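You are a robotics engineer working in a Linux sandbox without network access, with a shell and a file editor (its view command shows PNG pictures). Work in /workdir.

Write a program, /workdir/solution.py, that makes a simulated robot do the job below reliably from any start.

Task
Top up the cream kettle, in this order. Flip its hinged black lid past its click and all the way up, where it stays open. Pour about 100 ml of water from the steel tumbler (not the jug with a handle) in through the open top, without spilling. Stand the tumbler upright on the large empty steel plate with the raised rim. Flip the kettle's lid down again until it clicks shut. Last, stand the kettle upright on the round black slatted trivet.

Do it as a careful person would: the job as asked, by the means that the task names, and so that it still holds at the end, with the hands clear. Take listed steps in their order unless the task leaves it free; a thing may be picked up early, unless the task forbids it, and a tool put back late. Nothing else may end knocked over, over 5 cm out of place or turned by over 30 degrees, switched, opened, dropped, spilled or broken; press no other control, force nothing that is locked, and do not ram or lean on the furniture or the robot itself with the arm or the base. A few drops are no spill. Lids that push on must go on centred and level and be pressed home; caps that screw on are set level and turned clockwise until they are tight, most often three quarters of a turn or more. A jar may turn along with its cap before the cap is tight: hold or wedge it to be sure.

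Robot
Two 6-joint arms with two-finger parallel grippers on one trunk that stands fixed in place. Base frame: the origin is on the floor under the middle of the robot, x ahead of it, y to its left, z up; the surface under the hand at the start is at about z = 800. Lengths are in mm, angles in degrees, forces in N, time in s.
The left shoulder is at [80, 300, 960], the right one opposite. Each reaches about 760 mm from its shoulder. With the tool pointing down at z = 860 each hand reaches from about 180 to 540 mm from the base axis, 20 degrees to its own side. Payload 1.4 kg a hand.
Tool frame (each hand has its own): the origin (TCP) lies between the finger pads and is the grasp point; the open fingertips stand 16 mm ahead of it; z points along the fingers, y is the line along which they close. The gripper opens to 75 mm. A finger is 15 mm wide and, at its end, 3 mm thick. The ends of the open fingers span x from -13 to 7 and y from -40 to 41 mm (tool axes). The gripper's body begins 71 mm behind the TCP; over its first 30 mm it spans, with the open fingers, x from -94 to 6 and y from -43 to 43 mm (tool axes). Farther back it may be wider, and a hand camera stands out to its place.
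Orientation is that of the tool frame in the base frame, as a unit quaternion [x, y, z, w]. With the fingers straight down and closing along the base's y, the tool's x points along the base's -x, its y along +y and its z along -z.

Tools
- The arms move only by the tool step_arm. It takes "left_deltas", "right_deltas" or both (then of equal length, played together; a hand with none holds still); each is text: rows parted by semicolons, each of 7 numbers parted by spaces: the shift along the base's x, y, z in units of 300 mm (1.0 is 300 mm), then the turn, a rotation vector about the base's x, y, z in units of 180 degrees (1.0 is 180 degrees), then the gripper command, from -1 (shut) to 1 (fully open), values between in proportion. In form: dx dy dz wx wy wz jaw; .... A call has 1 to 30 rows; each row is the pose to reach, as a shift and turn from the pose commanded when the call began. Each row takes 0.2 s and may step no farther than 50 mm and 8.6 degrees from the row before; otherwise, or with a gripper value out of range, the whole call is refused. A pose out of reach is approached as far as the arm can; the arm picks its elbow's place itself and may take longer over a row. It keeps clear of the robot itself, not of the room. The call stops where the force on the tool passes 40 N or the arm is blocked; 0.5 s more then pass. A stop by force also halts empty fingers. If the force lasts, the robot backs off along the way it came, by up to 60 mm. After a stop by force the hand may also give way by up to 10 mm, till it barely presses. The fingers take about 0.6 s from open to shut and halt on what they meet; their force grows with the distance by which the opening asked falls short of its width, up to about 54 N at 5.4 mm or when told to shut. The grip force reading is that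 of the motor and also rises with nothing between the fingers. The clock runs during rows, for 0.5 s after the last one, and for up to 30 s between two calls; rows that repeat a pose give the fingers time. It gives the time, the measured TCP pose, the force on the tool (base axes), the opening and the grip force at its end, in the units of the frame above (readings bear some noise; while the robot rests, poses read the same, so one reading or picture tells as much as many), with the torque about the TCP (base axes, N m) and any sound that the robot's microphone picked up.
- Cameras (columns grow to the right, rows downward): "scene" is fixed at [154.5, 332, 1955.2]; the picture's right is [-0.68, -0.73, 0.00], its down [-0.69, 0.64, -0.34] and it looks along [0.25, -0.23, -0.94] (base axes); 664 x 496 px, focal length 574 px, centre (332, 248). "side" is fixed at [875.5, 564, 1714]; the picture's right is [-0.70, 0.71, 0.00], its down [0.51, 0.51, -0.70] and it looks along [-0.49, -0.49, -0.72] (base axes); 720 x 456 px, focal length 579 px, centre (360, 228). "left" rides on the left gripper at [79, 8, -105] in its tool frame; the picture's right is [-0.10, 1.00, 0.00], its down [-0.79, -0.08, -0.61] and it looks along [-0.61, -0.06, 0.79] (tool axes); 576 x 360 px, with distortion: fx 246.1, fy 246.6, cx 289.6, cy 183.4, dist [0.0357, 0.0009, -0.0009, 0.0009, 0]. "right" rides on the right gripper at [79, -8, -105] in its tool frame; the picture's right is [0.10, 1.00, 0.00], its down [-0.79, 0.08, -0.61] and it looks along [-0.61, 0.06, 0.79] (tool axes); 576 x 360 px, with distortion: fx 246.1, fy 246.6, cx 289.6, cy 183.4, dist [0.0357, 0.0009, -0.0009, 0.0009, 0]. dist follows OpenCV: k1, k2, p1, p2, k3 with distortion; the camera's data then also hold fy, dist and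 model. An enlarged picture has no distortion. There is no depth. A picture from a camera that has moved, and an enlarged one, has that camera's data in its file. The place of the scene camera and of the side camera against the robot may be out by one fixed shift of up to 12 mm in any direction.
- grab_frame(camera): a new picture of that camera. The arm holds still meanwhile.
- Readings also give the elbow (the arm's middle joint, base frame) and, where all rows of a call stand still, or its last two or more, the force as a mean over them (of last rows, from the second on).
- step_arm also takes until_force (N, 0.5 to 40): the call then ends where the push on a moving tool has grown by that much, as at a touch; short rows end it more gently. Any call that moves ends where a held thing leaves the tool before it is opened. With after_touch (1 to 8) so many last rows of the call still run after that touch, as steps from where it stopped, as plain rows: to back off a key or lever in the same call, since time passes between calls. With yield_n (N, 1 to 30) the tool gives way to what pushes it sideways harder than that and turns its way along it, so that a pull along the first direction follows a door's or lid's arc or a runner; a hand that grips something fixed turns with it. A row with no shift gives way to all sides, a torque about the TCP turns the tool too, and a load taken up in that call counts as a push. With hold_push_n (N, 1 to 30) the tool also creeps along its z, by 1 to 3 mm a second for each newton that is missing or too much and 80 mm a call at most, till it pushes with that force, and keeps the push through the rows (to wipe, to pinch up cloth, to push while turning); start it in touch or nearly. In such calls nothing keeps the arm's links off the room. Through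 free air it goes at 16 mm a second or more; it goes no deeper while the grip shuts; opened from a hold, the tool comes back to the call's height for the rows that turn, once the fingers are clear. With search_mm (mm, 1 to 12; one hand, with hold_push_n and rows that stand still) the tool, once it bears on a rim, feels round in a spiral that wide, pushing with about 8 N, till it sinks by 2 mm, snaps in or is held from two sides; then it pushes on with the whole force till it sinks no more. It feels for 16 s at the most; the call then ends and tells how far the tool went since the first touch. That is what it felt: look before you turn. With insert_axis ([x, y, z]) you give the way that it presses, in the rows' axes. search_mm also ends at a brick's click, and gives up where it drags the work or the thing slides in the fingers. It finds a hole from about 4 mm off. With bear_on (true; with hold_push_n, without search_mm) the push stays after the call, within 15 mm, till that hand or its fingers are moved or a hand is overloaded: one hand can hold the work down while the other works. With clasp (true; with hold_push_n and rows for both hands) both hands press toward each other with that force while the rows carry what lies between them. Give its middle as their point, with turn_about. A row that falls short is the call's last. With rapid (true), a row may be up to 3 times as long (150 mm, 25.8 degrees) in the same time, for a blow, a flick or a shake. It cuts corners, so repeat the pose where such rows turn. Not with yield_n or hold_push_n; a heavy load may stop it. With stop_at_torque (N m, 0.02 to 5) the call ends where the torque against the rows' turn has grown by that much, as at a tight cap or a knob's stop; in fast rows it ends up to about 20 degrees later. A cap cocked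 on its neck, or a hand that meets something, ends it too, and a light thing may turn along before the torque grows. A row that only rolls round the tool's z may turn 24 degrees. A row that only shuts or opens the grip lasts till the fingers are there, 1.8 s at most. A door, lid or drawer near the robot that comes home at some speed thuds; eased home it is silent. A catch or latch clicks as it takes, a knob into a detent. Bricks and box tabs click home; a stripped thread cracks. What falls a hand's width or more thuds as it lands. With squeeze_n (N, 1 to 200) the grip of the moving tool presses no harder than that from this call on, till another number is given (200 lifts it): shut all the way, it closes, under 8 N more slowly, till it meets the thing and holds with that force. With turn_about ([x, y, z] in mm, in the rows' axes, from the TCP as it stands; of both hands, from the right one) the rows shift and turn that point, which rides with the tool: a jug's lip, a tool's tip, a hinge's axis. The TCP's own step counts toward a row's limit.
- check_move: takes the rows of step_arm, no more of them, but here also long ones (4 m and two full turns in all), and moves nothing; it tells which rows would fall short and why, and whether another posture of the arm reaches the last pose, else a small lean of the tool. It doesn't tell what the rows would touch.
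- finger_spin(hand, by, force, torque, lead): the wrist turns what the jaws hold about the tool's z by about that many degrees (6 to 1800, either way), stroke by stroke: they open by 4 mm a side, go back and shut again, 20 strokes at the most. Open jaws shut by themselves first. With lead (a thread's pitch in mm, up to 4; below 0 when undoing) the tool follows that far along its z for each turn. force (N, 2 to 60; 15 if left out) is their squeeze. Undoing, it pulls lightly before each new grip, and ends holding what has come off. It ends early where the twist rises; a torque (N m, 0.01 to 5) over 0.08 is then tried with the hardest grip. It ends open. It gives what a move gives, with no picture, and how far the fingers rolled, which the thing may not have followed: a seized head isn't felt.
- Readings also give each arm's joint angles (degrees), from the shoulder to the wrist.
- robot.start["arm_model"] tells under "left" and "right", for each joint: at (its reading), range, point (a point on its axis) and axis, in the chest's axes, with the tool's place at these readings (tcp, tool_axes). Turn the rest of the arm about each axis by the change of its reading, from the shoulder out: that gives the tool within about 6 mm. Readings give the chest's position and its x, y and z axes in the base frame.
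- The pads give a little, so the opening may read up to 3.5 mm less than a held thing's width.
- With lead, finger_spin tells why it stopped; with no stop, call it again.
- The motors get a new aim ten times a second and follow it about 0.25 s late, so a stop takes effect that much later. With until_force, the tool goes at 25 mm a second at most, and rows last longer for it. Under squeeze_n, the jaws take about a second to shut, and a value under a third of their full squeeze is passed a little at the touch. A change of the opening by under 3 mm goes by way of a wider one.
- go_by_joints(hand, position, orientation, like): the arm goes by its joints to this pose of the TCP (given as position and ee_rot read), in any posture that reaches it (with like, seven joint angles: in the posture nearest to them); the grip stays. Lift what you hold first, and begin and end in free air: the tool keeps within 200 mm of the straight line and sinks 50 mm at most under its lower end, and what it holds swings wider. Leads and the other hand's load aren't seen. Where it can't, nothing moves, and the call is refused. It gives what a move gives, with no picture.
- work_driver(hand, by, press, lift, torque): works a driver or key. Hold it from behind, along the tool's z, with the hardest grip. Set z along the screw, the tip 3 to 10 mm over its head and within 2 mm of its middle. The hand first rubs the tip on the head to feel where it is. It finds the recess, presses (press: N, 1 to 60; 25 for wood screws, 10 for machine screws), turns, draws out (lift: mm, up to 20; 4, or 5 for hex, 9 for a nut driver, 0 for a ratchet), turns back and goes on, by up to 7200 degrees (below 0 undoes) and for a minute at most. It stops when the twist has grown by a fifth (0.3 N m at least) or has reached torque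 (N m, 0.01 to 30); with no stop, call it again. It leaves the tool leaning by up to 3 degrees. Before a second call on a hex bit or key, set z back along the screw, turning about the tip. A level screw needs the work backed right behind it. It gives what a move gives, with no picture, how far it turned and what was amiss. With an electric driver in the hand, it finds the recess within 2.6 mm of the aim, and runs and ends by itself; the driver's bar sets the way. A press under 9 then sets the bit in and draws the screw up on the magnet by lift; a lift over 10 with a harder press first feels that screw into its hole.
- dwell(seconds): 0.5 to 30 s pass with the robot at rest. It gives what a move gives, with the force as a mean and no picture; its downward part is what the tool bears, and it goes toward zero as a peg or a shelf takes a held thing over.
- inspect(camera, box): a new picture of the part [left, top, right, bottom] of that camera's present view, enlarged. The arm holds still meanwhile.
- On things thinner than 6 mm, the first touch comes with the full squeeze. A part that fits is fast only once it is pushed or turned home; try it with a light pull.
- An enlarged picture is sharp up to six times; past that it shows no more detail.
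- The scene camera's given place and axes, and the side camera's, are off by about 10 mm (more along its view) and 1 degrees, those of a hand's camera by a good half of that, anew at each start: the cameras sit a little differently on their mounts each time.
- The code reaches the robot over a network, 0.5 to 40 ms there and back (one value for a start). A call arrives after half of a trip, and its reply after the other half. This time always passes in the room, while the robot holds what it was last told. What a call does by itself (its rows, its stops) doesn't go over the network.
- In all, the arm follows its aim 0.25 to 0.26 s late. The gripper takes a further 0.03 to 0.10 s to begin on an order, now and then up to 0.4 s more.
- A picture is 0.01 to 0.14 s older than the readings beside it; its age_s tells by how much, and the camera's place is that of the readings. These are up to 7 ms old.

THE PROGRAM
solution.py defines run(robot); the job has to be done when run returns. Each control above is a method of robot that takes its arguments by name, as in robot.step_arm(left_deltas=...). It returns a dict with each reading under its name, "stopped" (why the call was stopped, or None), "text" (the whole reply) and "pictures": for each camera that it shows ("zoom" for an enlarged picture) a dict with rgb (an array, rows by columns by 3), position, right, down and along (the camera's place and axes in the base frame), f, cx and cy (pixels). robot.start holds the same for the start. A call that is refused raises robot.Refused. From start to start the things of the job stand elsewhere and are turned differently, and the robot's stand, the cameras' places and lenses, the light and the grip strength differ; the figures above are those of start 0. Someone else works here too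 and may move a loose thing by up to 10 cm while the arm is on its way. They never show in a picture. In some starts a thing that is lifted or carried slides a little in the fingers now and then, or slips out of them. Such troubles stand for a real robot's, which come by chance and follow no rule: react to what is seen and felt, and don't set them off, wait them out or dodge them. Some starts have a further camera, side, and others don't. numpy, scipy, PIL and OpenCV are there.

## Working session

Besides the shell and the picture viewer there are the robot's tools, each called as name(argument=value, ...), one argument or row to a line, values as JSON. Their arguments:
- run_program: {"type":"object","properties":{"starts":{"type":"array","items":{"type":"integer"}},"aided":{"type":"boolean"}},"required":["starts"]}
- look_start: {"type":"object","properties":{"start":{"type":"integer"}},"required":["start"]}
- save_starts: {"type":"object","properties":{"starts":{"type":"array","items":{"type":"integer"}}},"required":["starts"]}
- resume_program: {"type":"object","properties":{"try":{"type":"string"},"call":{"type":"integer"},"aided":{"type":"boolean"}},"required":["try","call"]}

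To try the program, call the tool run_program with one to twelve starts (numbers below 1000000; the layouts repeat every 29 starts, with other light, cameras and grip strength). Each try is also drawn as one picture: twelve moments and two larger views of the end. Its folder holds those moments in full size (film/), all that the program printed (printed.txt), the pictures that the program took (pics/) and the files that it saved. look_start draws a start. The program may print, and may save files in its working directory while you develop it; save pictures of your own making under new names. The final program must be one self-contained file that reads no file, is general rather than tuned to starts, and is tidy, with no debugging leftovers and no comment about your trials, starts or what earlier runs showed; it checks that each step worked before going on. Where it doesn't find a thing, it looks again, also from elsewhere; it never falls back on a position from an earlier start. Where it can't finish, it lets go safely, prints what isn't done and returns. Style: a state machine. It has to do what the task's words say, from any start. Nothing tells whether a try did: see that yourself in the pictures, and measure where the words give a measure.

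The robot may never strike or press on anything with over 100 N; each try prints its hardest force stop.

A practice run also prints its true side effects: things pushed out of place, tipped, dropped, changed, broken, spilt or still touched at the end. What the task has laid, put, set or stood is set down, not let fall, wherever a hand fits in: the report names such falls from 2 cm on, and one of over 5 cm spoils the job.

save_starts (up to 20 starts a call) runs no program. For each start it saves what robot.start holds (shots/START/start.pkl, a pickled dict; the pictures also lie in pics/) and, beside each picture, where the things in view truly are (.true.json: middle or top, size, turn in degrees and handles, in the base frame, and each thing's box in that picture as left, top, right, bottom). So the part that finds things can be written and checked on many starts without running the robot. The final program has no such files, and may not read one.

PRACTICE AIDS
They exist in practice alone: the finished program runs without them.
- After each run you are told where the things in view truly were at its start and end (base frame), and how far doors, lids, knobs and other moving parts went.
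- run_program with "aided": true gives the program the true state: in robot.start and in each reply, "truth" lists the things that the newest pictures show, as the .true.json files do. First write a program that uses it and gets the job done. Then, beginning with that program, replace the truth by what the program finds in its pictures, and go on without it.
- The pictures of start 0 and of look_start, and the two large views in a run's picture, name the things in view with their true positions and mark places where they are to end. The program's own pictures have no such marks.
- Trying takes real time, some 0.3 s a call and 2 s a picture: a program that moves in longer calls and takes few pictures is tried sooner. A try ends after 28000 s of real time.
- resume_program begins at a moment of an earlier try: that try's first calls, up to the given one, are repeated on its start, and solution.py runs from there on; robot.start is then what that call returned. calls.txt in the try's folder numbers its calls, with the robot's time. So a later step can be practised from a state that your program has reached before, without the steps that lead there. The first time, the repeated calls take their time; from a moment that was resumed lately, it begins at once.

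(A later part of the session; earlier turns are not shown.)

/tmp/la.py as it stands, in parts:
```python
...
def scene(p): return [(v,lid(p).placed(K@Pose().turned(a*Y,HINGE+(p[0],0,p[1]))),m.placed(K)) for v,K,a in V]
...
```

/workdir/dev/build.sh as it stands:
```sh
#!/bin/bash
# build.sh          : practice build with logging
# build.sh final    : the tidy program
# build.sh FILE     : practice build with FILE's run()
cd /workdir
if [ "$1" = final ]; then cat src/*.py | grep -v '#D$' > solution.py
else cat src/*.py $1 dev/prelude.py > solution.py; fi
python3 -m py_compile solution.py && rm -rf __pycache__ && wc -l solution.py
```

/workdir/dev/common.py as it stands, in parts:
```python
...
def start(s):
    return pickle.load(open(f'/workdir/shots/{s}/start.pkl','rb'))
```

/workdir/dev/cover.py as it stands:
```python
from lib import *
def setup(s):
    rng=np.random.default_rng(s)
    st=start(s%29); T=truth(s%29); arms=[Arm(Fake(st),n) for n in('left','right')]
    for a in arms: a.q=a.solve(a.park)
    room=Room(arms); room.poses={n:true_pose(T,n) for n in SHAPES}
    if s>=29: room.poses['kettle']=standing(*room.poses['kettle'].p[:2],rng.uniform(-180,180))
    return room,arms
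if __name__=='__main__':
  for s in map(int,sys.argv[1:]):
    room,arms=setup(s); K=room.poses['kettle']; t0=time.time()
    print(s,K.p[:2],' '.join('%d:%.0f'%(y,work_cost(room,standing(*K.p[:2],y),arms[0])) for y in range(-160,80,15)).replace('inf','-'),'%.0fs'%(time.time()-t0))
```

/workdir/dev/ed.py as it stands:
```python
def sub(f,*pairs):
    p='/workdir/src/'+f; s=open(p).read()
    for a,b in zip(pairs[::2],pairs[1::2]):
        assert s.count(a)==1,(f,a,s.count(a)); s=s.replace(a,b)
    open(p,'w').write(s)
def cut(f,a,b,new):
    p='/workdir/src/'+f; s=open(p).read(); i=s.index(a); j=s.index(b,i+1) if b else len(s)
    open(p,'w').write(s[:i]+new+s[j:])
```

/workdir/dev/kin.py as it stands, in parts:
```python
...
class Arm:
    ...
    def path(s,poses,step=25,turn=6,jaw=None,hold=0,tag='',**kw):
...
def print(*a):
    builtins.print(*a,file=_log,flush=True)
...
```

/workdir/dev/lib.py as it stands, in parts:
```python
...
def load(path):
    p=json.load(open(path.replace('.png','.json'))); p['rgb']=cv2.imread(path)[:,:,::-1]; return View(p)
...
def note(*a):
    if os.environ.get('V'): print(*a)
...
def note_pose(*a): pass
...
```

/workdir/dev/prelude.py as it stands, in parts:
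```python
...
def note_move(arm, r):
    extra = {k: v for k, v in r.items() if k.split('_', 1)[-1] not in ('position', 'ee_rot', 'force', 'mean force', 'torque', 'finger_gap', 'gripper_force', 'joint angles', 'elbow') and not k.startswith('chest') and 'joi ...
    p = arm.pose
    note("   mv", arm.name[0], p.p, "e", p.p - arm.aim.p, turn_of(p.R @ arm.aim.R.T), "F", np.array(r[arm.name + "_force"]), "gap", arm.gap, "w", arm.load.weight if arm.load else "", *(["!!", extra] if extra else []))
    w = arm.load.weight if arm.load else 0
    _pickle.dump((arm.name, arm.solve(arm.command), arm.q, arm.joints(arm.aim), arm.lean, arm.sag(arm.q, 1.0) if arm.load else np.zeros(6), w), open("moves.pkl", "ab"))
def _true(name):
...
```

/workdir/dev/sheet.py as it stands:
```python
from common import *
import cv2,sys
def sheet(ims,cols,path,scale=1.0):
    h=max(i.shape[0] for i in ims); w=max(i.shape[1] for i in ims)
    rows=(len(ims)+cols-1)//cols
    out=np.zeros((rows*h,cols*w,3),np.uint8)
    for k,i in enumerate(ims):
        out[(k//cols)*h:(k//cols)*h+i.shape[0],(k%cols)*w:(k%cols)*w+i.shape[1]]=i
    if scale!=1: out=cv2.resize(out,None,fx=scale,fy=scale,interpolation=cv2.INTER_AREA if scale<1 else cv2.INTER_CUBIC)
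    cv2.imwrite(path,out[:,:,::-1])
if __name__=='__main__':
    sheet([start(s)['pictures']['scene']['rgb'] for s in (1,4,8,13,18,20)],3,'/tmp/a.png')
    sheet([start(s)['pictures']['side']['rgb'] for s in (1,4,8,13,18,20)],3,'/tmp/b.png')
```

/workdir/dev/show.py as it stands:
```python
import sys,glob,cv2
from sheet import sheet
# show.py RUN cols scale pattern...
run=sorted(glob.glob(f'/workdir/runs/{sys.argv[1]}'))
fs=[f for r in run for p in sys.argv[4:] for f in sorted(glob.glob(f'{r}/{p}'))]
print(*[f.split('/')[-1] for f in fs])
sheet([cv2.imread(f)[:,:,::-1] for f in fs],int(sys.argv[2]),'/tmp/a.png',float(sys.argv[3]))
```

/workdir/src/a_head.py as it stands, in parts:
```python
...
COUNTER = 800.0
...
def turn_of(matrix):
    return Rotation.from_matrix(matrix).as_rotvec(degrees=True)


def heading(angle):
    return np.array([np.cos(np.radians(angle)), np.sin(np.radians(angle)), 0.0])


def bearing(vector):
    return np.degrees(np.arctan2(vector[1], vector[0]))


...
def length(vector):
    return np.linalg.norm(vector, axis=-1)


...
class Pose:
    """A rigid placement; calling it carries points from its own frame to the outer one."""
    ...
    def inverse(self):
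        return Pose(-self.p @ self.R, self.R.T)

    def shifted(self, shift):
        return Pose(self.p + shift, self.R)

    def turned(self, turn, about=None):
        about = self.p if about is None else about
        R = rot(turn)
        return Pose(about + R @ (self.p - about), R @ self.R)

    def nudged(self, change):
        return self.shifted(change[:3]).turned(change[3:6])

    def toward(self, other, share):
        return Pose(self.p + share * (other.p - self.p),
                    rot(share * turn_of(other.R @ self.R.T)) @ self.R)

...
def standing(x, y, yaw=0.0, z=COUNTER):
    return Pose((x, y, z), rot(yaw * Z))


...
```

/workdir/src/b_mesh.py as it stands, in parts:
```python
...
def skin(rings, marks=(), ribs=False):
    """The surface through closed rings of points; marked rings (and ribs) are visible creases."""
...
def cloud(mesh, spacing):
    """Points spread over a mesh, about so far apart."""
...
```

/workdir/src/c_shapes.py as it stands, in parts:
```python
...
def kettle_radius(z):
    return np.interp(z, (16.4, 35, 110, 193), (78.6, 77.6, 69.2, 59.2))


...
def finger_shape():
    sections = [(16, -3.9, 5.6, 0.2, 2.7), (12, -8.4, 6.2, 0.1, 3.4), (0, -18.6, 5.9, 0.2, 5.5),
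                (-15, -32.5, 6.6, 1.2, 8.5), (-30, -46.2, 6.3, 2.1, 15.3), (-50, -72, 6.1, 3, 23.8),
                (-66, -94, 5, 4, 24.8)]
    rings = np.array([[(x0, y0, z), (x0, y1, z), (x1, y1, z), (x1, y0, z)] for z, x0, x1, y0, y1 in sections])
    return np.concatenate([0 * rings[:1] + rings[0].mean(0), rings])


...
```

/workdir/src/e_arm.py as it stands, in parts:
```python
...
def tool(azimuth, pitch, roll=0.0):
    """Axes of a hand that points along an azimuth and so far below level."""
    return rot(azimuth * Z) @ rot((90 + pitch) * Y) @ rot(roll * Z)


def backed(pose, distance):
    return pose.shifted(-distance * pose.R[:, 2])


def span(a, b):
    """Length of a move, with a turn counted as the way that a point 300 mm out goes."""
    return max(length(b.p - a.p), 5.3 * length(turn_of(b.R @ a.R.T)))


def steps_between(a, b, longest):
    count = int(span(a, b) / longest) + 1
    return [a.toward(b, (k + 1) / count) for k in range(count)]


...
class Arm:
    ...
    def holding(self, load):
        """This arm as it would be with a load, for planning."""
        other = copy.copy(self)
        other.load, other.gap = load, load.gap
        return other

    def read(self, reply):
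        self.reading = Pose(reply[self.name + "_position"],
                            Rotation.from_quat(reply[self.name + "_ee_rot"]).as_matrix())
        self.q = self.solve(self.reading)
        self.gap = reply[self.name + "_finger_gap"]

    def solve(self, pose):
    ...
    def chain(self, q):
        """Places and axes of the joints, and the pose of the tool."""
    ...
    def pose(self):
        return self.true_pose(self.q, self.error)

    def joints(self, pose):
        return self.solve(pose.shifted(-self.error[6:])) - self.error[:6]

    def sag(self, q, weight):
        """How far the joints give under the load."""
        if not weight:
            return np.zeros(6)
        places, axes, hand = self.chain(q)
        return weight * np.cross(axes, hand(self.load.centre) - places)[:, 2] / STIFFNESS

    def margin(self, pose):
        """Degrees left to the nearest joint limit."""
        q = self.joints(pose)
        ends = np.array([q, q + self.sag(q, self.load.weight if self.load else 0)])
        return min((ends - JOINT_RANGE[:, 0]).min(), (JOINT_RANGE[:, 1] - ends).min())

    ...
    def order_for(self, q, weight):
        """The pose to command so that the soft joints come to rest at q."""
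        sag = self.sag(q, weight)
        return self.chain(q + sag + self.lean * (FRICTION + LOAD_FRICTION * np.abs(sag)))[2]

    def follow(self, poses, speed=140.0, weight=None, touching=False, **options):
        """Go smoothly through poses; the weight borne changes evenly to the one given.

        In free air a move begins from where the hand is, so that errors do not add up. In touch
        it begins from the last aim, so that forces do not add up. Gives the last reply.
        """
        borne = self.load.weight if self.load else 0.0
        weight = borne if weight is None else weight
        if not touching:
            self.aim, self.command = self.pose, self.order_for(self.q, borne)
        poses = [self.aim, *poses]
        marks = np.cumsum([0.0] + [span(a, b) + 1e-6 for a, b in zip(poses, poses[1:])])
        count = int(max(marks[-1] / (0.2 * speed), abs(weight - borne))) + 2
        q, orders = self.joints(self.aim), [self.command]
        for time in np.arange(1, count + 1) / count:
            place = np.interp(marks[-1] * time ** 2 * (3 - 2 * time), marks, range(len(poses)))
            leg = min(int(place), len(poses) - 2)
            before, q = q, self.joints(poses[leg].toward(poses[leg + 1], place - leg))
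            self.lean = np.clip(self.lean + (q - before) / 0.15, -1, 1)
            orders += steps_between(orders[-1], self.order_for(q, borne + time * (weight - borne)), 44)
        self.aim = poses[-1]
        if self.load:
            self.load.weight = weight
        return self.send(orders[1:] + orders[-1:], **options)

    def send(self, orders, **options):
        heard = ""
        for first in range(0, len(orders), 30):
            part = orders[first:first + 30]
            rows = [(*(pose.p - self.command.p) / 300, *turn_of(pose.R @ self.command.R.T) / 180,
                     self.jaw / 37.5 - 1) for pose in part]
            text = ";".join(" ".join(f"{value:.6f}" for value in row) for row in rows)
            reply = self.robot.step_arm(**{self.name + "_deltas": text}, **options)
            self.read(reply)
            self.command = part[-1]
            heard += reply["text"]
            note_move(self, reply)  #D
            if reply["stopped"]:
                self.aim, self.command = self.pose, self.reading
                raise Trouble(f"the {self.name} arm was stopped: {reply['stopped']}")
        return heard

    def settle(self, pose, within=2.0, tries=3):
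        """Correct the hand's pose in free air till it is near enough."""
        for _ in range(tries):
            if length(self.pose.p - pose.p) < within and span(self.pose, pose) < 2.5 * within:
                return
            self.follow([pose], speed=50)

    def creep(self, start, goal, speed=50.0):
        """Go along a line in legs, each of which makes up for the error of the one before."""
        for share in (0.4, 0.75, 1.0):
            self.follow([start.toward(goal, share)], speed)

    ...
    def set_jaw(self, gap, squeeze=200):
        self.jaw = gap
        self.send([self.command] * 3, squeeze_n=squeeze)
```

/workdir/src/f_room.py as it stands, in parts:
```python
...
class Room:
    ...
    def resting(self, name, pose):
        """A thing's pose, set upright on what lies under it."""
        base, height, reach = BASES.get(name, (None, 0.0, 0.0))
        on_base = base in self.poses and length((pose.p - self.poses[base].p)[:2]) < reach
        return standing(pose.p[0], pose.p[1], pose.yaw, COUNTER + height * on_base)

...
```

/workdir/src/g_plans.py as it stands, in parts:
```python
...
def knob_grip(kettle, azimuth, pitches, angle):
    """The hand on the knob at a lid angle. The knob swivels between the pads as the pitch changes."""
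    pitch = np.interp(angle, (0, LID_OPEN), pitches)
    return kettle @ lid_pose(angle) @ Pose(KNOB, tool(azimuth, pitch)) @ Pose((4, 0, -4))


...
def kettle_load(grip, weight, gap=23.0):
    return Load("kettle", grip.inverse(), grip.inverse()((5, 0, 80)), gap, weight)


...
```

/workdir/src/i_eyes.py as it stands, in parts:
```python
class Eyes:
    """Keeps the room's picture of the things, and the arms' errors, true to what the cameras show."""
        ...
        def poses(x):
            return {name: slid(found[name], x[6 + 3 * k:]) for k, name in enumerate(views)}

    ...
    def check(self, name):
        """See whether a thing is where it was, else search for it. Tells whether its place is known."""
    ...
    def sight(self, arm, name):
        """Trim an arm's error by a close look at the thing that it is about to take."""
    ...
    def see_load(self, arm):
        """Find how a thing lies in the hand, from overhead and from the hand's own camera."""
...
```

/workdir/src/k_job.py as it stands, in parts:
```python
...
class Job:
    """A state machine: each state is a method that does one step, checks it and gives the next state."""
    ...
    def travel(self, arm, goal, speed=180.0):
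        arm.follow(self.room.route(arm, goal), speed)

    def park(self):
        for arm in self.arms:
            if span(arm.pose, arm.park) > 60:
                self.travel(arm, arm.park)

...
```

```bash
cd /workdir/dev && cat > /tmp/t.py <<'E'
from cover import *
room,(L,R)=setup(24)
room.poses={'kettle':room.poses['kettle']}
FP=np.vstack([(cloud(skin(finger_shape()),3)+22*Y)*(1,s,1) for s in(1,-1)])
def wall_gap(g):
    p=g(FP); r=np.hypot(p[:,0],p[:,1]); d=np.where(p[:,2]<205,r-kettle_radius(p[:,2]),99); return d.min()
def S1(az,phi=0,xs=108,clear=4):
    s=np.sign(az); Rr=tool(az,0,90*s)
    if Rr[:,0]@heading(az-90*s)<0: Rr=tool(az,0,-90*s)
    for d in np.arange(30,-20,-1.):
        g=Pose(np.array([xs,0,179.5])-Rr@np.array([6,0,-d]),Rr)
        if wall_gap(g)>clear: break
    return g.turned(phi*X,np.array([0,0,179.5])),d
for az in (100,110,120,130,140): g,d=S1(az); print(az,d,g.p,turn_of(tool(az,0).T@g.R))
G={(az,phi):S1(az,phi)[0] for az in (105,115,125,135,-105,-115,-125,-135) for phi in (-45,-30,-15,0,15,30,45)}
for D in (410,450,500,560,590,620):
  for sg in (1,-1):
    res=[]
    for yaw,((az,phi),g) in product(range(-180,1,5),G.items()):
        if az*sg<0: continue
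        K=standing(*(R.base+D*X)[:2],yaw); P=K@g
        if R.margin(P)<4: continue
        a=R.holding(kettle_load(g,12))
        if min(a.margin(P),a.margin(P.shifted(35*Z)))<4: continue
        q=a.joints(P); s=a.sag(q,12); o=a.chain(q+s)[2]
        lp,la=length(o.p-P.p),length(turn_of(o.R@P.R.T))
        res.append((round(length(s),1),round(lp),round(la),'yaw',yaw,'az',az,'phi',phi,s,q.round()))
    res.sort(key=lambda r:r[0]); print('D',D,len(res))
    for r in res[:3]: print('  ',*r)
E
./py /tmp/t.py
```

```text
100 2.0 [101.7   0.9 179.5] [  0.  -0. -90.]
110 17.0 [ 96.5  13.9 179.5] [  0.  -0. -90.]
120 27.0 [ 89.3  20.4 179.5] [ -0.   0. -90.]
130 30.0 [ 84.1  19.1 179.5] [  0.  -0. -90.]
140 30.0 [ 81.2  14.7 179.5] [  0.  -0. -90.]
D 410 241
   5.8 38 5 yaw -60 az 115 phi 0 [-0.  -3.  -1.7 -3.7  0.   3. ] [-28.  33. 125. -67. -83. -90.]
   5.9 38 5 yaw -50 az 105 phi 0 [-0.  -3.  -1.7 -3.3  0.   3.4] [-28.  34. 123. -66. -83. -90.]
   6.6 42 7 yaw -65 az 115 phi 0 [-0.  -3.  -1.8 -4.8  0.   3. ] [-28.  30. 129. -69. -78. -90.]
D 410 35
   11.1 48 14 yaw -175 az -105 phi 45 [ -0.   -3.1  -2.4  -1.8 -10.   -2.4] [-21.  18.  95.  72. -47. -22.]
   11.3 50 15 yaw -180 az -105 phi 45 [-0.  -3.1 -2.5 -3.4 -9.8 -2.4] [-21.  14. 101.  65. -47. -14.]
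   11.7 51 14 yaw -165 az -115 phi 45 [ -0.   -3.   -2.3  -1.4 -10.7  -2.1] [-23.  19.  96.  70. -50. -30.]
D 450 257
   6.5 47 8 yaw -70 az 125 phi 0 [-0.  -3.3 -2.  -4.7  0.   2.4] [-27.  36. 118. -64. -82. -90.]
   6.5 47 7 yaw -60 az 115 phi 0 [-0.  -3.4 -2.  -4.3  0.   3. ] [-26.  38. 115. -62. -81. -90.]
   6.5 47 6 yaw -50 az 105 phi 0 [-0.  -3.4 -1.9 -3.9  0.   3.4] [-25.  39. 113. -61. -80. -90.]
D 450 39
   9.5 32 16 yaw -170 az -135 phi 0 [-0.  -3.2 -2.2 -8.5  0.  -1.6] [-27.  27. 135. -72. -82.  90.]
   10.9 34 18 yaw -180 az -125 phi 0 [ 0.  -3.3 -2.3 -9.8  0.  -2.4] [-25.  26. 138. -74. -80.  90.]
   11.3 52 14 yaw -175 az -105 phi 45 [-0.  -3.4 -2.5 -2.4 -9.9 -2.4] [-19.  26.  84.  73. -47. -19.]
D 500 279
   6.5 55 8 yaw -65 az 125 phi 0 [-0.  -3.8 -2.2 -4.2  0.   2.4] [-24.  46.  99. -54. -84. -90.]
   6.5 55 7 yaw -55 az 115 phi 0 [-0.  -3.8 -2.2 -3.7  0.   3. ] [-23.  48.  95. -53. -83. -90.]
   6.5 55 6 yaw -45 az 105 phi 0 [-0.  -3.8 -2.1 -3.4  0.   3.4] [-22.  49.  93. -52. -82. -90.]
D 500 42
   10.5 40 18 yaw -175 az -125 phi 0 [-0.  -3.8 -2.5 -9.2  0.  -2.4] [-23.  34. 121. -66. -83.  90.]
   10.5 42 17 yaw -170 az -135 phi 0 [-0.  -3.7 -2.5 -9.4  0.  -1.6] [-24.  33. 124. -67. -79.  90.]
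   11.7 60 16 yaw -180 az -105 phi 45 [ 0.  -3.9 -2.7 -4.5 -9.4 -2.4] [-16.  32.  76.  68. -47.  -8.]
D 560 306
   7.2 69 7 yaw -45 az 105 phi 0 [-0.  -4.4 -2.4 -3.9  0.   3.4] [-20.  60.  71. -40. -80. -90.]
   7.3 70 9 yaw -65 az 125 phi 0 [-0.  -4.3 -2.5 -4.8  0.   2.4] [-21.  56.  78. -44. -81. -90.]
   7.3 70 8 yaw -55 az 115 phi 0 [-0.  -4.4 -2.4 -4.3  0.   3. ] [-20.  58.  74. -42. -80. -90.]
D 560 38
   10.2 51 17 yaw -165 az -135 phi 0 [-0.  -4.3 -2.7 -8.7  0.  -1.6] [-22.  44. 102. -56. -82.  90.]
   11.3 53 19 yaw -175 az -125 phi 0 [-0.  -4.3 -2.8 -9.8  0.  -2.4] [-20.  43. 105. -58. -80.  90.]
   11.4 56 19 yaw -170 az -135 phi 0 [ -0.   -4.3  -2.8 -10.1   0.   -1.6] [-21.  41. 108. -59. -76.  90.]
D 590 327
   7.0 73 7 yaw -40 az 105 phi 0 [-0.  -4.7 -2.5 -3.1  0.   3.4] [-19.  73.  43. -27. -84. -90.]
   7.6 78 9 yaw -55 az 115 phi 0 [-0.  -4.7 -2.6 -4.6  0.   3. ] [-19.  65.  60. -35. -79. -90.]
   7.6 77 8 yaw -45 az 105 phi 0 [-0.  -4.7 -2.6 -4.2  0.   3.4] [-19.  67.  55. -33. -79. -90.]
D 590 35
   10.6 57 18 yaw -165 az -135 phi 0 [-0.  -4.5 -2.8 -9.   0.  -1.6] [-20.  49.  93. -52. -80.  90.]
   11.5 56 20 yaw -180 az -115 phi 0 [-0.  -4.6 -2.9 -9.6  0.  -3. ] [-18.  49.  93. -52. -83.  90.]
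   11.7 60 20 yaw -175 az -125 phi 0 [ -0.   -4.6  -2.9 -10.1   0.   -2.4] [-18.  47.  96. -53. -78.  90.]
D 620 342
   8.0 85 10 yaw -55 az 115 phi 0 [-0.  -4.9 -2.7 -4.8  0.   3. ] [-18.  75.  39. -25. -78. -90.]
   8.1 86 11 yaw -65 az 125 phi 0 [-0.  -4.9 -2.8 -5.3  0.   2.4] [-19.  71.  49. -29. -79. -90.]
   8.3 85 12 yaw -75 az 135 phi 0 [-0.  -4.9 -2.8 -6.   0.   1.6] [-20.  66.  58. -34. -80. -90.]
D 620 32
   11.0 61 19 yaw -170 az -125 phi 0 [-0.  -4.9 -3.  -9.1  0.  -2.4] [-18.  55.  79. -45. -83.  90.]
   11.0 65 19 yaw -165 az -135 phi 0 [-0.  -4.8 -3.  -9.3  0.  -1.6] [-19.  54.  82. -46. -79.  90.]
   11.8 62 21 yaw -180 az -115 phi 0 [-0.  -4.9 -3.1 -9.8  0.  -3. ] [-17.  54.  83. -46. -82.  90.]
```

```bash
cd /workdir && cat > /tmp/x.py <<'E'
def run(robot):
    job=Job(robot); L,R=job.arms; room=job.room; eyes=job.eyes
    L.offsets=L.error=np.r_[1.4,.6,.4,.4,2.4,.3,0,0,0]; R.error=np.r_[-1.5,2.5,-1.9,4.4,0,1.3,0,0,0]
    R.mount=(R.reading.inverse()@eyes.frames['right'].pose).nudged(np.r_[-10.8,-.7,4.2,0,-.1,0]); eyes.scene=eyes.scene.nudged(np.r_[-7.6,4.3,-23.3,.3,.9,-.4])
    room.poses=dict(kettle=standing(526.2,14.1,-42),tumbler=standing(542,171),plate=standing(450,414),trivet=standing(480,-210,90)); room.lid=0
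    def reach(near,g,gap):
        R.jaw=gap; job.travel(R,near); eyes.sight(R,'kettle'); R.creep(near,g)
    def rep(tag): note_pose(tag,'kettle',R.pose@R.load.pose,'lag',length(R.command.p-R.reading.p),length(turn_of(R.command.R@R.reading.R.T)),R.solve(R.command)-R.q)
    K=room.poses['kettle']; g=knob_grip(K,34-10-K.yaw,(40,40),0)
    reach(backed(g,65),g,56); R.set_jaw(0); R.follow([g.turned(a*Z,K.p) for a in (7,14,22)],130); R.set_jaw(56); R.follow([backed(R.pose,65)],90)
    room.poses['kettle']=standing(*K.p[:2],-21); eyes.check('kettle'); R.error[6:]=0
    K=room.poses['kettle']; Rr=tool(115,0,-90); grip=Pose(np.array([108,0,179.5])-Rr@np.array([6,0,-20]),Rr); g=K@grip
    note('TRIAL',R.margin(g),R.margin(backed(g,75)))
    reach(backed(g,75),g,50); note_pose('at','kettle',K); robot.grab_frame(camera='right'); R.set_jaw(0); note_pose('grip','kettle',K)
    R.load=kettle_load(grip,0,R.gap)
    try:
        for w,h in ((5,0),(8,3),(10,8),(10,25),(10,40),(10,55)):
            R.follow([g.shifted(h*Z)],45,weight=w,touching=True); rep('up')
        R.read(robot.dwell(seconds=5)); rep('later'); robot.grab_frame(camera='side')
        try: eyes.see_load(R)
        except Trouble: pass
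        for w,h in ((10,40),(10,25),(10,10),(7,0),(0,0)): R.follow([g.shifted(h*Z)],45,weight=w,touching=True); rep('down')
    except Trouble as e: note(e)
    R.load=None; R.follow([g],30); R.set_jaw(50); R.follow([backed(g,75)],70)
    t=_true('kettle'); room.poses['kettle']=standing(t[0],t[1],t[3]); eyes.check('kettle')
_E=Eyes.__init__
def _init(s,robot,room):
    robot.start['pictures']={c:robot.grab_frame(camera=c)['pictures'][c] for c in('scene','side','right')}; _E(s,robot,room)
Eyes.__init__=_init
E
dev/build.sh /tmp/x.py
```

```text
1495 solution.py
```

resume_program(
  try="019_start24",
  call=43,
  aided=true,
)

```text
start 24: the program ran to its end; ended at 120 s after 30 calls; force stops 0; side effects: kettle is still touched; picture: runs/021_start24/film.png
truly, at the start (base frame, mm): kettle lid middle [521.0, 17.0, 999.0], turned to -0.0 degrees (shut 0.0, open 82.0); steel tumbler middle [542.0, 171.0, 848.0], turned -22.0 degrees; kettle middle [520.0, -11.0, 898.0], turned -90.0 degrees; rimmed steel plate middle [450.0, 414.0, 811.0], turned -87.0 degrees; trivet middle [480.0, -210.0, 809.0], turned -90.0 degrees; kitchen scale tare button middle [629.0, -270.0, 819.0], slid to -0.0 (shut 0.0, open 2.0); spoon middle [632.0, 345.0, 809.0], turned -88.0 degrees; kettle switch middle [423.0, -35.0, 822.0], turned to -0.0 degrees (shut 0.0, open 14.0); school tiffin box lid middle [685.0, 175.0, 852.0], turned -90.0 degrees; school tiffin box middle [685.0, 175.0, 828.0], turned -90.0 degrees; kitchen scale middle [715.0, -215.0, 809.0], turned -90.0 degrees; noodle saucepan middle [699.0, 432.0, 846.0], turned -87.0 degrees; fork middle [748.0, 315.0, 811.0], turned -90.0 degrees; masala cup middle [805.0, 375.0, 811.0],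 turned -90.0 degrees; checked dish cloth middle [714.0, -7.0, 802.0], its own corners [[610.0, 95.0, 804.0], [612.0, -111.0, 801.0], [819.0, -107.0, 801.0], [815.0, 95.0, 801.0]], 100% lying open
truly, at the end (base frame, mm): kettle lid middle [546.0, 4.0, 999.0], turned to -0.0 degrees (shut 0.0, open 82.0); steel tumbler middle [542.0, 171.0, 848.0], turned -22.0 degrees; kettle middle [571.0, -10.0, 898.0], turned -29.0 degrees; rimmed steel plate middle [450.0, 414.0, 811.0], turned -87.0 degrees; trivet middle [480.0, -210.0, 809.0], turned -90.0 degrees; kettle switch middle [547.0, -106.0, 822.0], turned to 0.0 degrees (shut 0.0, open 14.0); checked dish cloth middle [718.0, -11.0, 801.0], its own corners [[608.0, 83.0, 804.0], [619.0, -118.0, 801.0], [825.0, -110.0, 801.0], [813.0, 99.0, 801.0]], 99% lying open; kitchen scale middle [715.0, -215.0, 809.0], turned -90.0 degrees; blender speed dial middle [842.0, 25.0, 885.0], turned to 0.0 degrees (shut 0.0, open 120.0); kitchen scale tare button middle [629.0, -270.0, 819.0], slid to -0.0 (shut 0.0, open 2.0); school tiffin box lid middle [685.0, 175.0, 852.0], turned -90.0 degrees; school tiffin box middle [685.0, 175.0, 828.0], turned -90.0 degrees; blender jug middle [935.0, 0.0, 1053.0], turned -90.0 degrees; blender middle [935.0, 25.0, 875.0], turned -90.0 degrees; blender lid middle [935.0, 25.0, 1162.0], turned -90.0 degrees; kettle base middle [935.0, -177.0, 811.0], turned -90.0 degrees
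truly, parts that move: kettle lid turns from 0 (shut) to 82 (open) degrees: -0 at the start, -0 to -0 on the way, -0 at the end; kitchen scale tare button slides from 0 (shut) to 2 (open) mm: -0 at the start, -0 to -0 on the way, -0 at the end; kettle switch turns from 0 (shut) to 14 (open) degrees: -0 at the start, -0 to -0 on the way, 0 at the end; blender speed dial turns from 0 (shut) to 120 (open) degrees: 0 at the start, 0 to 0 on the way, 0 at the end
```

```bash
cd /workdir && cut -c1-220 runs/021*/log.txt; tail -3 runs/021*/printed.txt
```

```text
[4 80s]    mv r [ 464.8   -3.1 1063.6] e [-1.  -3.5 -0.2] [ 0.5  0.4 -0.3] F [-3.7 -4.6 -3.3] gap 55.4 w 
[5 80s] sight right kettle [-2.2 -2.4 -0.4] [64.9]
[6 81s]    mv r [ 483.1    8.7 1046.8] e [-0.9  0.2 -0.3] [-0.5  0.3  0.2] F [-3.6 -2.9 -1.8] gap 55.4 w 
[7 83s]    mv r [ 499.2   15.9 1033.2] e [-0.6  0.4  0.8] [-0.2  0.1  0.1] F [-4.8 -3.3 -3.2] gap 55.4 w 
[8 84s]    mv r [ 510.3   21.1 1021.7] e [-0.9  0.5 -0.3] [-0.  -0.2 -0.1] F [-4.  -2.4 -1.5] gap 55.4 w 
[9 86s]    mv r [ 511.9   19.9 1023.5] e [ 0.7 -0.7  1.4] [-0.1 -0.2 -0.5] F [-5.4 -3.4  0.2] gap 22.8 w 
[10 87s]    mv r [ 514.2   13.4 1023. ] e [ 4.4 -1.2  1. ] [ 0.4 -0.8 -2. ] F [-4.5 -2.3 -0.1] gap 22.8 w 
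[11 89s]    mv r [ 511.4   14.9 1022.5] e [1.5 0.3 0.5] [ 0.3 -0.5 -0. ] F [-4.6 -2.1 -1.8] gap 55.8 w 
[12 91s]    mv r [ 476.9  -19.2 1055.5] e [ 0.5  1.9 -8.2] [-0.5  0.9  0.1] F [4.3 3.2 2.3] gap 55.8 w 
[13 91s] measure kettle [530.1  12.4 800.  -21.8   0. ] sup 0.91 share 1.0 TRUE [529.9  13.5 800.  -22.    0.   -0. ]
[13 91s] TRIAL 7.92 -0.01
[14 98s]    mv r [623.7 -83.4 989.7] e [-3.8 -0.5 10.2] [-0.1 -1.1 -0.3] F [-3.3 -0.3 -0.1] gap 49.6 w 
[15 98s] sight right kettle [-5.9 -8.8 -7.1] [71.1]
[16 100s]    mv r [627.7 -55.7 977.5] e [ 1.8 -2.8 -2. ] [-0.   1.   0.5] F [ 0.  -0.3  2.9] gap 49.6 w 
[17 102s]    mv r [623.9 -26.2 977.7] e [-0.4  0.5 -1.8] [0.1 0.1 0.3] F [-2.2 -2.  -0.4] gap 49.6 w 
[18 103s]    mv r [623.3  -9.2 978.7] e [ 0.  -1.2 -0.8] [-0.5  0.3  0.1] F [-6.5 -2.8  0.2] gap 49.6 w 
[18 103s] at kettle [530.1  12.4 800.  -21.8   0. ] TRUE [530.4  13.7 800.  -21.    0.   -0. ]
[20 104s]    mv r [622.7  -6.6 979.9] e [-0.6  1.4  0.4] [-0.   0.9  0.5] F [-3.1 -2.   0.4] gap 24.8 w 
[20 104s] grip kettle [530.1  12.4 800.  -21.8   0. ] TRUE [533.5  13.  800.  -19.    0.   -0. ]
[21 106s]    mv r [623.3  -6.3 981.9] e [0.  1.7 2.4] [-0.1  0.4  0.5] F [-3.4 -1.7 -4.2] gap 24.8 w 5
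[21 106s] up kettle [528.8  13.1 803.  -21.3   0.4] lag 31.45 4.91 [ 0.  -2.  -0.7 -2.8  1.   0.7] TRUE [534.5  13.3 800.  -19.    0.   -0. ]
[22 108s]    mv r [626.8  -6.2 984.2] e [3.5 1.8 1.7] [-0.2  0.3 -0.7] F [ 6.2  1.4 -8.6] gap 24.8 w 8
[22 108s] up kettle [533.   14.8 805.1 -22.5   0.3] lag 52.04 7.36 [-0.1 -3.3 -1.3 -4.8  0.   2. ] TRUE [538.3  15.5 800.  -20.    0.   -0. ]
[23 110s]    mv r [629.1  -6.5 986.9] e [ 5.8  1.5 -0.6] [-0.1  0.4 -1.6] F [  0.7   0.4 -10.3] gap 24.8 w 10
[23 110s] up kettle [535.2  16.2 808.  -23.3   0.4] lag 67.02 9.15 [-0.1 -4.5 -1.8 -4.3 -0.6  1.4] TRUE [541.4  17.  802.  -21.    0.   -0. ]
[24 111s]    mv r [629.5  -7.2 990.2] e [  6.2   0.8 -14.3] [-0.3  1.5 -1.6] F [  5.1   0.5 -13.2] gap 24.8 w 10
[24 111s] up kettle [532.3  15.  813.  -23.4   1.5] lag 81.04 10.27 [-0.  -5.7 -2.2 -3.8 -0.6  1.5] TRUE [540.1  16.7 802.  -21.    1.   -0. ]
[25 112s]    mv r [ 628.5   -7.  1002. ] e [  5.3   1.  -17.5] [-0.4  2.  -1.8] F [  0.7   0.4 -12.9] gap 24.8 w 10
[25 112s] up kettle [529.9  15.2 825.6 -23.6   2. ] lag 84.53 10.8 [-0.1 -5.6 -3.  -3.6 -0.8  1.4] TRUE [539.4  16.4 813.  -21.    2.   -0. ]
[26 114s]    mv r [630.9  -9.  988.2] e [  7.7  -1.  -46.3] [-1.9  8.3 -2.9] F [ 0.4 -0.4 -0.6] gap 27.5 w 10 !! {'stopped': 'stopped in row 4 (right hand): the arm was blocked; the commanded pose is now the measured one
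[26 114s] the right arm was stopped: stopped in row 4 (right hand): the arm was blocked; the commanded pose is now the measured one
[27 117s]    mv r [622.3  -8.5 991.8] e [-1.  -0.5 12.3] [0.5 3.9 0.4] F [-2.4 -0.4  1.9] gap 27.5 w  !! {'stops so far': 1}
[28 118s]    mv r [623.1  -9.  994.1] e [-0.1 -1.  14.6] [0.7 0.6 0.2] F [-1.9 -0.1 -0.7] gap 50.0 w  !! {'stops so far': 1}
[29 120s]    mv r [624.7 -63.  992.3] e [-2.8 19.9 12.8] [ 0.8 -4.3  1. ] F [ 3.8  0.2 -0.4] gap 49.6 w  !! {'right hand out of reach, approached as far as the arm can': 'row 6 (row 6: joint 5 at its end (1 is at the sho
[30 120s] measure kettle [545.1   3.3 800.  -28.4   0. ] sup 0.88 share 1.0 TRUE [544.3   5.1 800.  -29.    0.   -0. ]
[30 120s] END cpu 1.8
```

```bash
cd /workdir && python3 - <<'E'
import sys; sys.path.insert(0,'dev')
from ed import *
cut('e_arm.py','    def follow(self','    def send(self','''    def follow(self, poses, speed=140.0, weight=None, touching=False):
        """Go smoothly through poses. Gives the text of the replies.

        In free air a move begins from where the hand is, so that errors do not add up. In touch
        it begins from the last aim, so that forces do not add up.
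        """
        borne = self.load.weight if self.load else 0.0
        weight = borne if weight is None else weight
        if not touching:
            self.aim, self.command = self.pose, self.order_for(self.q, borne)
        way = sum(span(a, b) for a, b in zip([self.aim, *poses], poses))
        orders = self.leg(poses, int(max(way / (0.2 * speed), abs(weight - borne))) + 2, weight)
        return self.send(orders + orders[-1:])

    def leg(self, poses, rows, weight):
        """Orders that lead the aim through poses in so many rows, while the weight borne changes evenly."""
        borne = self.load.weight if self.load else 0.0
        poses = [self.aim, *poses]
        marks = np.cumsum([0.0] + [span(a, b) + 1e-6 for a, b in zip(poses, poses[1:])])
        q = self.joints(self.aim)
        orders = [self.order_for(q, borne)]
        for time in np.arange(1, rows + 1) / rows:
            place = np.interp(marks[-1] * time ** 2 * (3 - 2 * time), marks, range(len(poses)))
            k = min(int(place), len(poses) - 2)
            before, q = q, self.joints(poses[k].toward(poses[k + 1], place - k))
            self.lean = np.clip(self.lean + (q - before) / 0.15, -1, 1)
            orders += steps_between(orders[-1], self.order_for(q, borne + time * (weight - borne)), 44)
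        self.aim = poses[-1]
        if self.load:
            self.load.weight = weight
        return orders[1:]

''')
E
cat > /tmp/x.py <<'E'
def run(robot):
    job=Job(robot); L,R=job.arms; room=job.room; eyes=job.eyes
    L.offsets=L.error=np.r_[1.4,.6,.4,.4,2.4,.3,0,0,0]; R.error=np.r_[-1.5,2.5,-1.9,4.4,0,1.3,5.9,8.8,7.1]
    R.mount=(R.reading.inverse()@eyes.frames['right'].pose).nudged(np.r_[-10.8,-.7,4.2,0,-.1,0]); eyes.scene=eyes.scene.nudged(np.r_[-7.6,4.3,-23.3,.3,.9,-.4])
    room.poses=dict(kettle=standing(533.5,13,-19),tumbler=standing(542,171),plate=standing(450,414),trivet=standing(480,-210,90)); room.lid=0
    def rep(tag): note_pose(tag,'kettle',R.pose@R.load.pose,'lag',length(R.command.p-R.reading.p),length(turn_of(R.command.R@R.reading.R.T)),R.solve(R.command)-R.q)
    R.jaw=0; eyes.check('kettle'); eyes.check('trivet'); K=room.poses['kettle']; g=R.pose; grip=K.inverse()@g
    R.load=kettle_load(grip,0,R.gap)
    R.follow([g],45,weight=5); rep('strain')
    def hop(a,b,W=13):
        up=lambda s:Pose((*s.p[:2],COUNTER+42),s.R)@grip
        o=R.leg([up(a)],7,W); o+=R.leg([up(b)],11,W); o+=R.leg([b@grip],11,4); note('rows',len(o))
        R.send(o); rep('hop')
    T=room.poses['trivet'].p; S=standing(*T[:2],K.yaw+bearing(T-R.base)-bearing(K.p-R.base)-5,818)
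    try:
        hop(K,S); eyes.see_load(R); robot.grab_frame(camera='side')
        R.follow([S@grip],45,weight=0,touching=True); rep('unload')
    except Trouble as e: note(e)
    room.poses['kettle']=room.resting('kettle',R.pose@R.load.pose); g=room.poses['kettle']@R.load.pose.inverse()
    R.load=None; R.set_jaw(60); R.settle(g); R.follow([backed(g,70).turned(-8*Z)],70); job.park()
    eyes.check('kettle')
_E=Eyes.__init__
def _init(s,robot,room):
    robot.start['pictures']={c:robot.grab_frame(camera=c)['pictures'][c] for c in('scene','side','right')}; _E(s,robot,room)
Eyes.__init__=_init
E
dev/build.sh /tmp/x.py
```

```text
1498 solution.py
```

resume_program(
  try="021_start24",
  call=63,
  aided=true,
)

```text
start 24: the program ran to its end; ended at 128 s after 17 calls; force stops 0; side effects: none; picture: runs/022_start24/film.png
truly, at the start (base frame, mm): kettle lid middle [521.0, 17.0, 999.0], turned to -0.0 degrees (shut 0.0, open 82.0); steel tumbler middle [542.0, 171.0, 848.0], turned -22.0 degrees; kettle middle [520.0, -11.0, 898.0], turned -90.0 degrees; rimmed steel plate middle [450.0, 414.0, 811.0], turned -87.0 degrees; trivet middle [480.0, -210.0, 809.0], turned -90.0 degrees; kitchen scale tare button middle [629.0, -270.0, 819.0], slid to -0.0 (shut 0.0, open 2.0); spoon middle [632.0, 345.0, 809.0], turned -88.0 degrees; kettle switch middle [423.0, -35.0, 822.0], turned to -0.0 degrees (shut 0.0, open 14.0); school tiffin box lid middle [685.0, 175.0, 852.0], turned -90.0 degrees; school tiffin box middle [685.0, 175.0, 828.0], turned -90.0 degrees; kitchen scale middle [715.0, -215.0, 809.0], turned -90.0 degrees; noodle saucepan middle [699.0, 432.0, 846.0], turned -87.0 degrees; fork middle [748.0, 315.0, 811.0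], turned -90.0 degrees; masala cup middle [805.0, 375.0, 811.0], turned -90.0 degrees; checked dish cloth middle [714.0, -7.0, 802.0], its own corners [[610.0, 95.0, 804.0], [612.0, -111.0, 801.0], [819.0, -107.0, 801.0], [815.0, 95.0, 801.0]], 100% lying open
truly, at the end (base frame, mm): kettle lid middle [492.0, -203.0, 1017.0], turned to -0.0 degrees (shut 0.0, open 82.0); steel tumbler middle [542.0, 171.0, 848.0], turned -22.0 degrees; kettle middle [511.0, -224.0, 916.0], turned -47.0 degrees; rimmed steel plate middle [450.0, 414.0, 811.0], turned -87.0 degrees; trivet middle [480.0, -210.0, 809.0], turned -90.0 degrees; kettle switch middle [457.0, -308.0, 840.0], turned to 0.0 degrees (shut 0.0, open 14.0)
truly, parts that move: kettle lid turns from 0 (shut) to 82 (open) degrees: -0 at the start, -0 to -0 on the way, -0 at the end; kitchen scale tare button slides from 0 (shut) to 2 (open) mm: -0 at the start, -0 to -0 on the way, -0 at the end; kettle switch turns from 0 (shut) to 14 (open) degrees: -0 at the start, -0 to -0 on the way, 0 at the end; blender speed dial turns from 0 (shut) to 120 (open) degrees: 0 at the start, 0 to 0 on the way, 0 at the end
```

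```bash
cd /workdir && sed -n 60,66p runs/021*/calls.txt | cut -c1-120; cut -c1-220 runs/022*/log.txt; tail -3 runs/022*/printed.txt
```

```text
60 101.6 s step_arm
61 102.9 s step_arm
62 102.9 s grab_frame
63 104.3 s step_arm
64 106.4 s step_arm
65 108.2 s step_arm
66 109.7 s step_arm
[4 104s] measure kettle [534.1  11.6 800.  -18.9   0. ] sup 0.9 share 0.89 TRUE [533.5  13.  800.  -19.    0.   -0. ]
[5 104s] measure trivet [ 481.  -211.2  800.    89.9    0. ] sup 0.93 share 0.56 TRUE [ 480. -210.  800.  -90.    0.]
[6 107s]    mv r [623.5  -6.1 982. ] e [1.  0.4 2.1] [-0.1 -0.6 -0.1] F [ 0.5 -1.3 -4.8] gap 24.8 w 5
[6 107s] strain kettle [536.9  11.9 801.2 -19.    0.6] lag 28.18 3.78 [-0.  -1.7 -0.6 -3.5  0.4  2.1] TRUE [534.5  13.7 800.  -19.    0.   -0. ]
[6 107s] rows 29
[7 113s]    mv r [ 555.7 -266.   999.6] e [3.6 0.7 1.7] [-0.1 -0.  -1.3] F [-0.3  2.1  0.9] gap 24.8 w 4
[7 113s] hop kettle [ 486.1 -209.2  819.6  -46.7    0.1] lag 9.76 2.33 [-0.6 -0.2 -0.3 -3.1 -1.6  1.5] TRUE [ 490.4 -201.6  818.   -47.     0.    -0. ]
[9 113s] see_load kettle [ 489.7 -201.3  821.3  -49.5    0.4] [ 0.6  2.8  1.1  0.5 -0.  -2.8 -1.  -0.3  0.2] [80.4 86. ] TRUE [ 490.4 -201.6  818.   -47.     0.    -0. ]
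[11 116s]    mv r [ 556.3 -265.4  998.4] e [4.2 1.4 0.4] [-0.2 -0.4 -1.4] F [2.6 0.3 0.5] gap 24.8 w 0
[11 116s] unload kettle [ 491.5 -200.8  819.4  -49.6    0.6] lag 6.9 1.71 [-0.7  0.3  0.3 -0.5 -2.2  0.7] TRUE [ 490.4 -201.6  818.   -47.     0.    -0. ]
[12 117s]    mv r [ 555.3 -265.  1000. ] e [3.2 1.7 2. ] [-0.3 -1.2 -1. ] F [1.7 0.4 2.2] gap 59.8 w 
[13 118s]    mv r [ 556.7 -264.6  990.6] e [-1.  -0.3 -6.2] [-0.2  0.6  0.1] F [-1.1  0.3  0.4] gap 59.8 w 
[14 120s]    mv r [ 558.2 -263.2  996.6] e [ 0.5  1.1 -0.2] [0.  0.  0.3] F [-2.6 -0.8  0.6] gap 59.8 w 
[15 122s]    mv r [ 529.4 -328.7  999.5] e [ 0.3 -0.5  2.1] [-0.1 -0.5  0.3] F [ 3.9 -2.  -2.4] gap 59.8 w 
[16 128s]    mv r [ 245.5 -300.2 1081.8] e [ 0.5 -0.2  1.8] [-0.2  0.5  0.4] F [ 1.3  0.5 -3.3] gap 59.8 w 
[17 128s] measure kettle [ 490.7 -202.4  818.   -46.4    0. ] sup 0.87 share 1.0 TRUE [ 490.4 -201.6  818.   -47.     0.    -0. ]
[17 128s] END cpu 1.37
```

```bash
cd /workdir/dev && ls ../runs/022*/film ../runs/022*/pics | head -40; ./py show.py '022*' 2 0.8 'pics/*side.png' 'f009_load*.png'
```

```text
../runs/022_start24/film:
00_75s.png
01_81s.png
02_87s.png
03_87s.png
04_98s.png
05_104s.png
06_104s.png
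07_113s.png
08_120s.png
09_120s.png
10_128s.png
11_128s.png

../runs/022_start24/pics:
083_scene.json
083_scene.png
084_side.json
084_side.png
085_right.json
085_right.png
086_zoom.json
086_zoom.png
087_zoom.json
087_zoom.png
091_zoom.json
091_zoom.png
092_zoom.json
092_zoom.png
093_side.json
093_side.png
102_zoom.json
102_zoom.png
084_side.png 093_side.png f009_load0.png f009_load1.png
```

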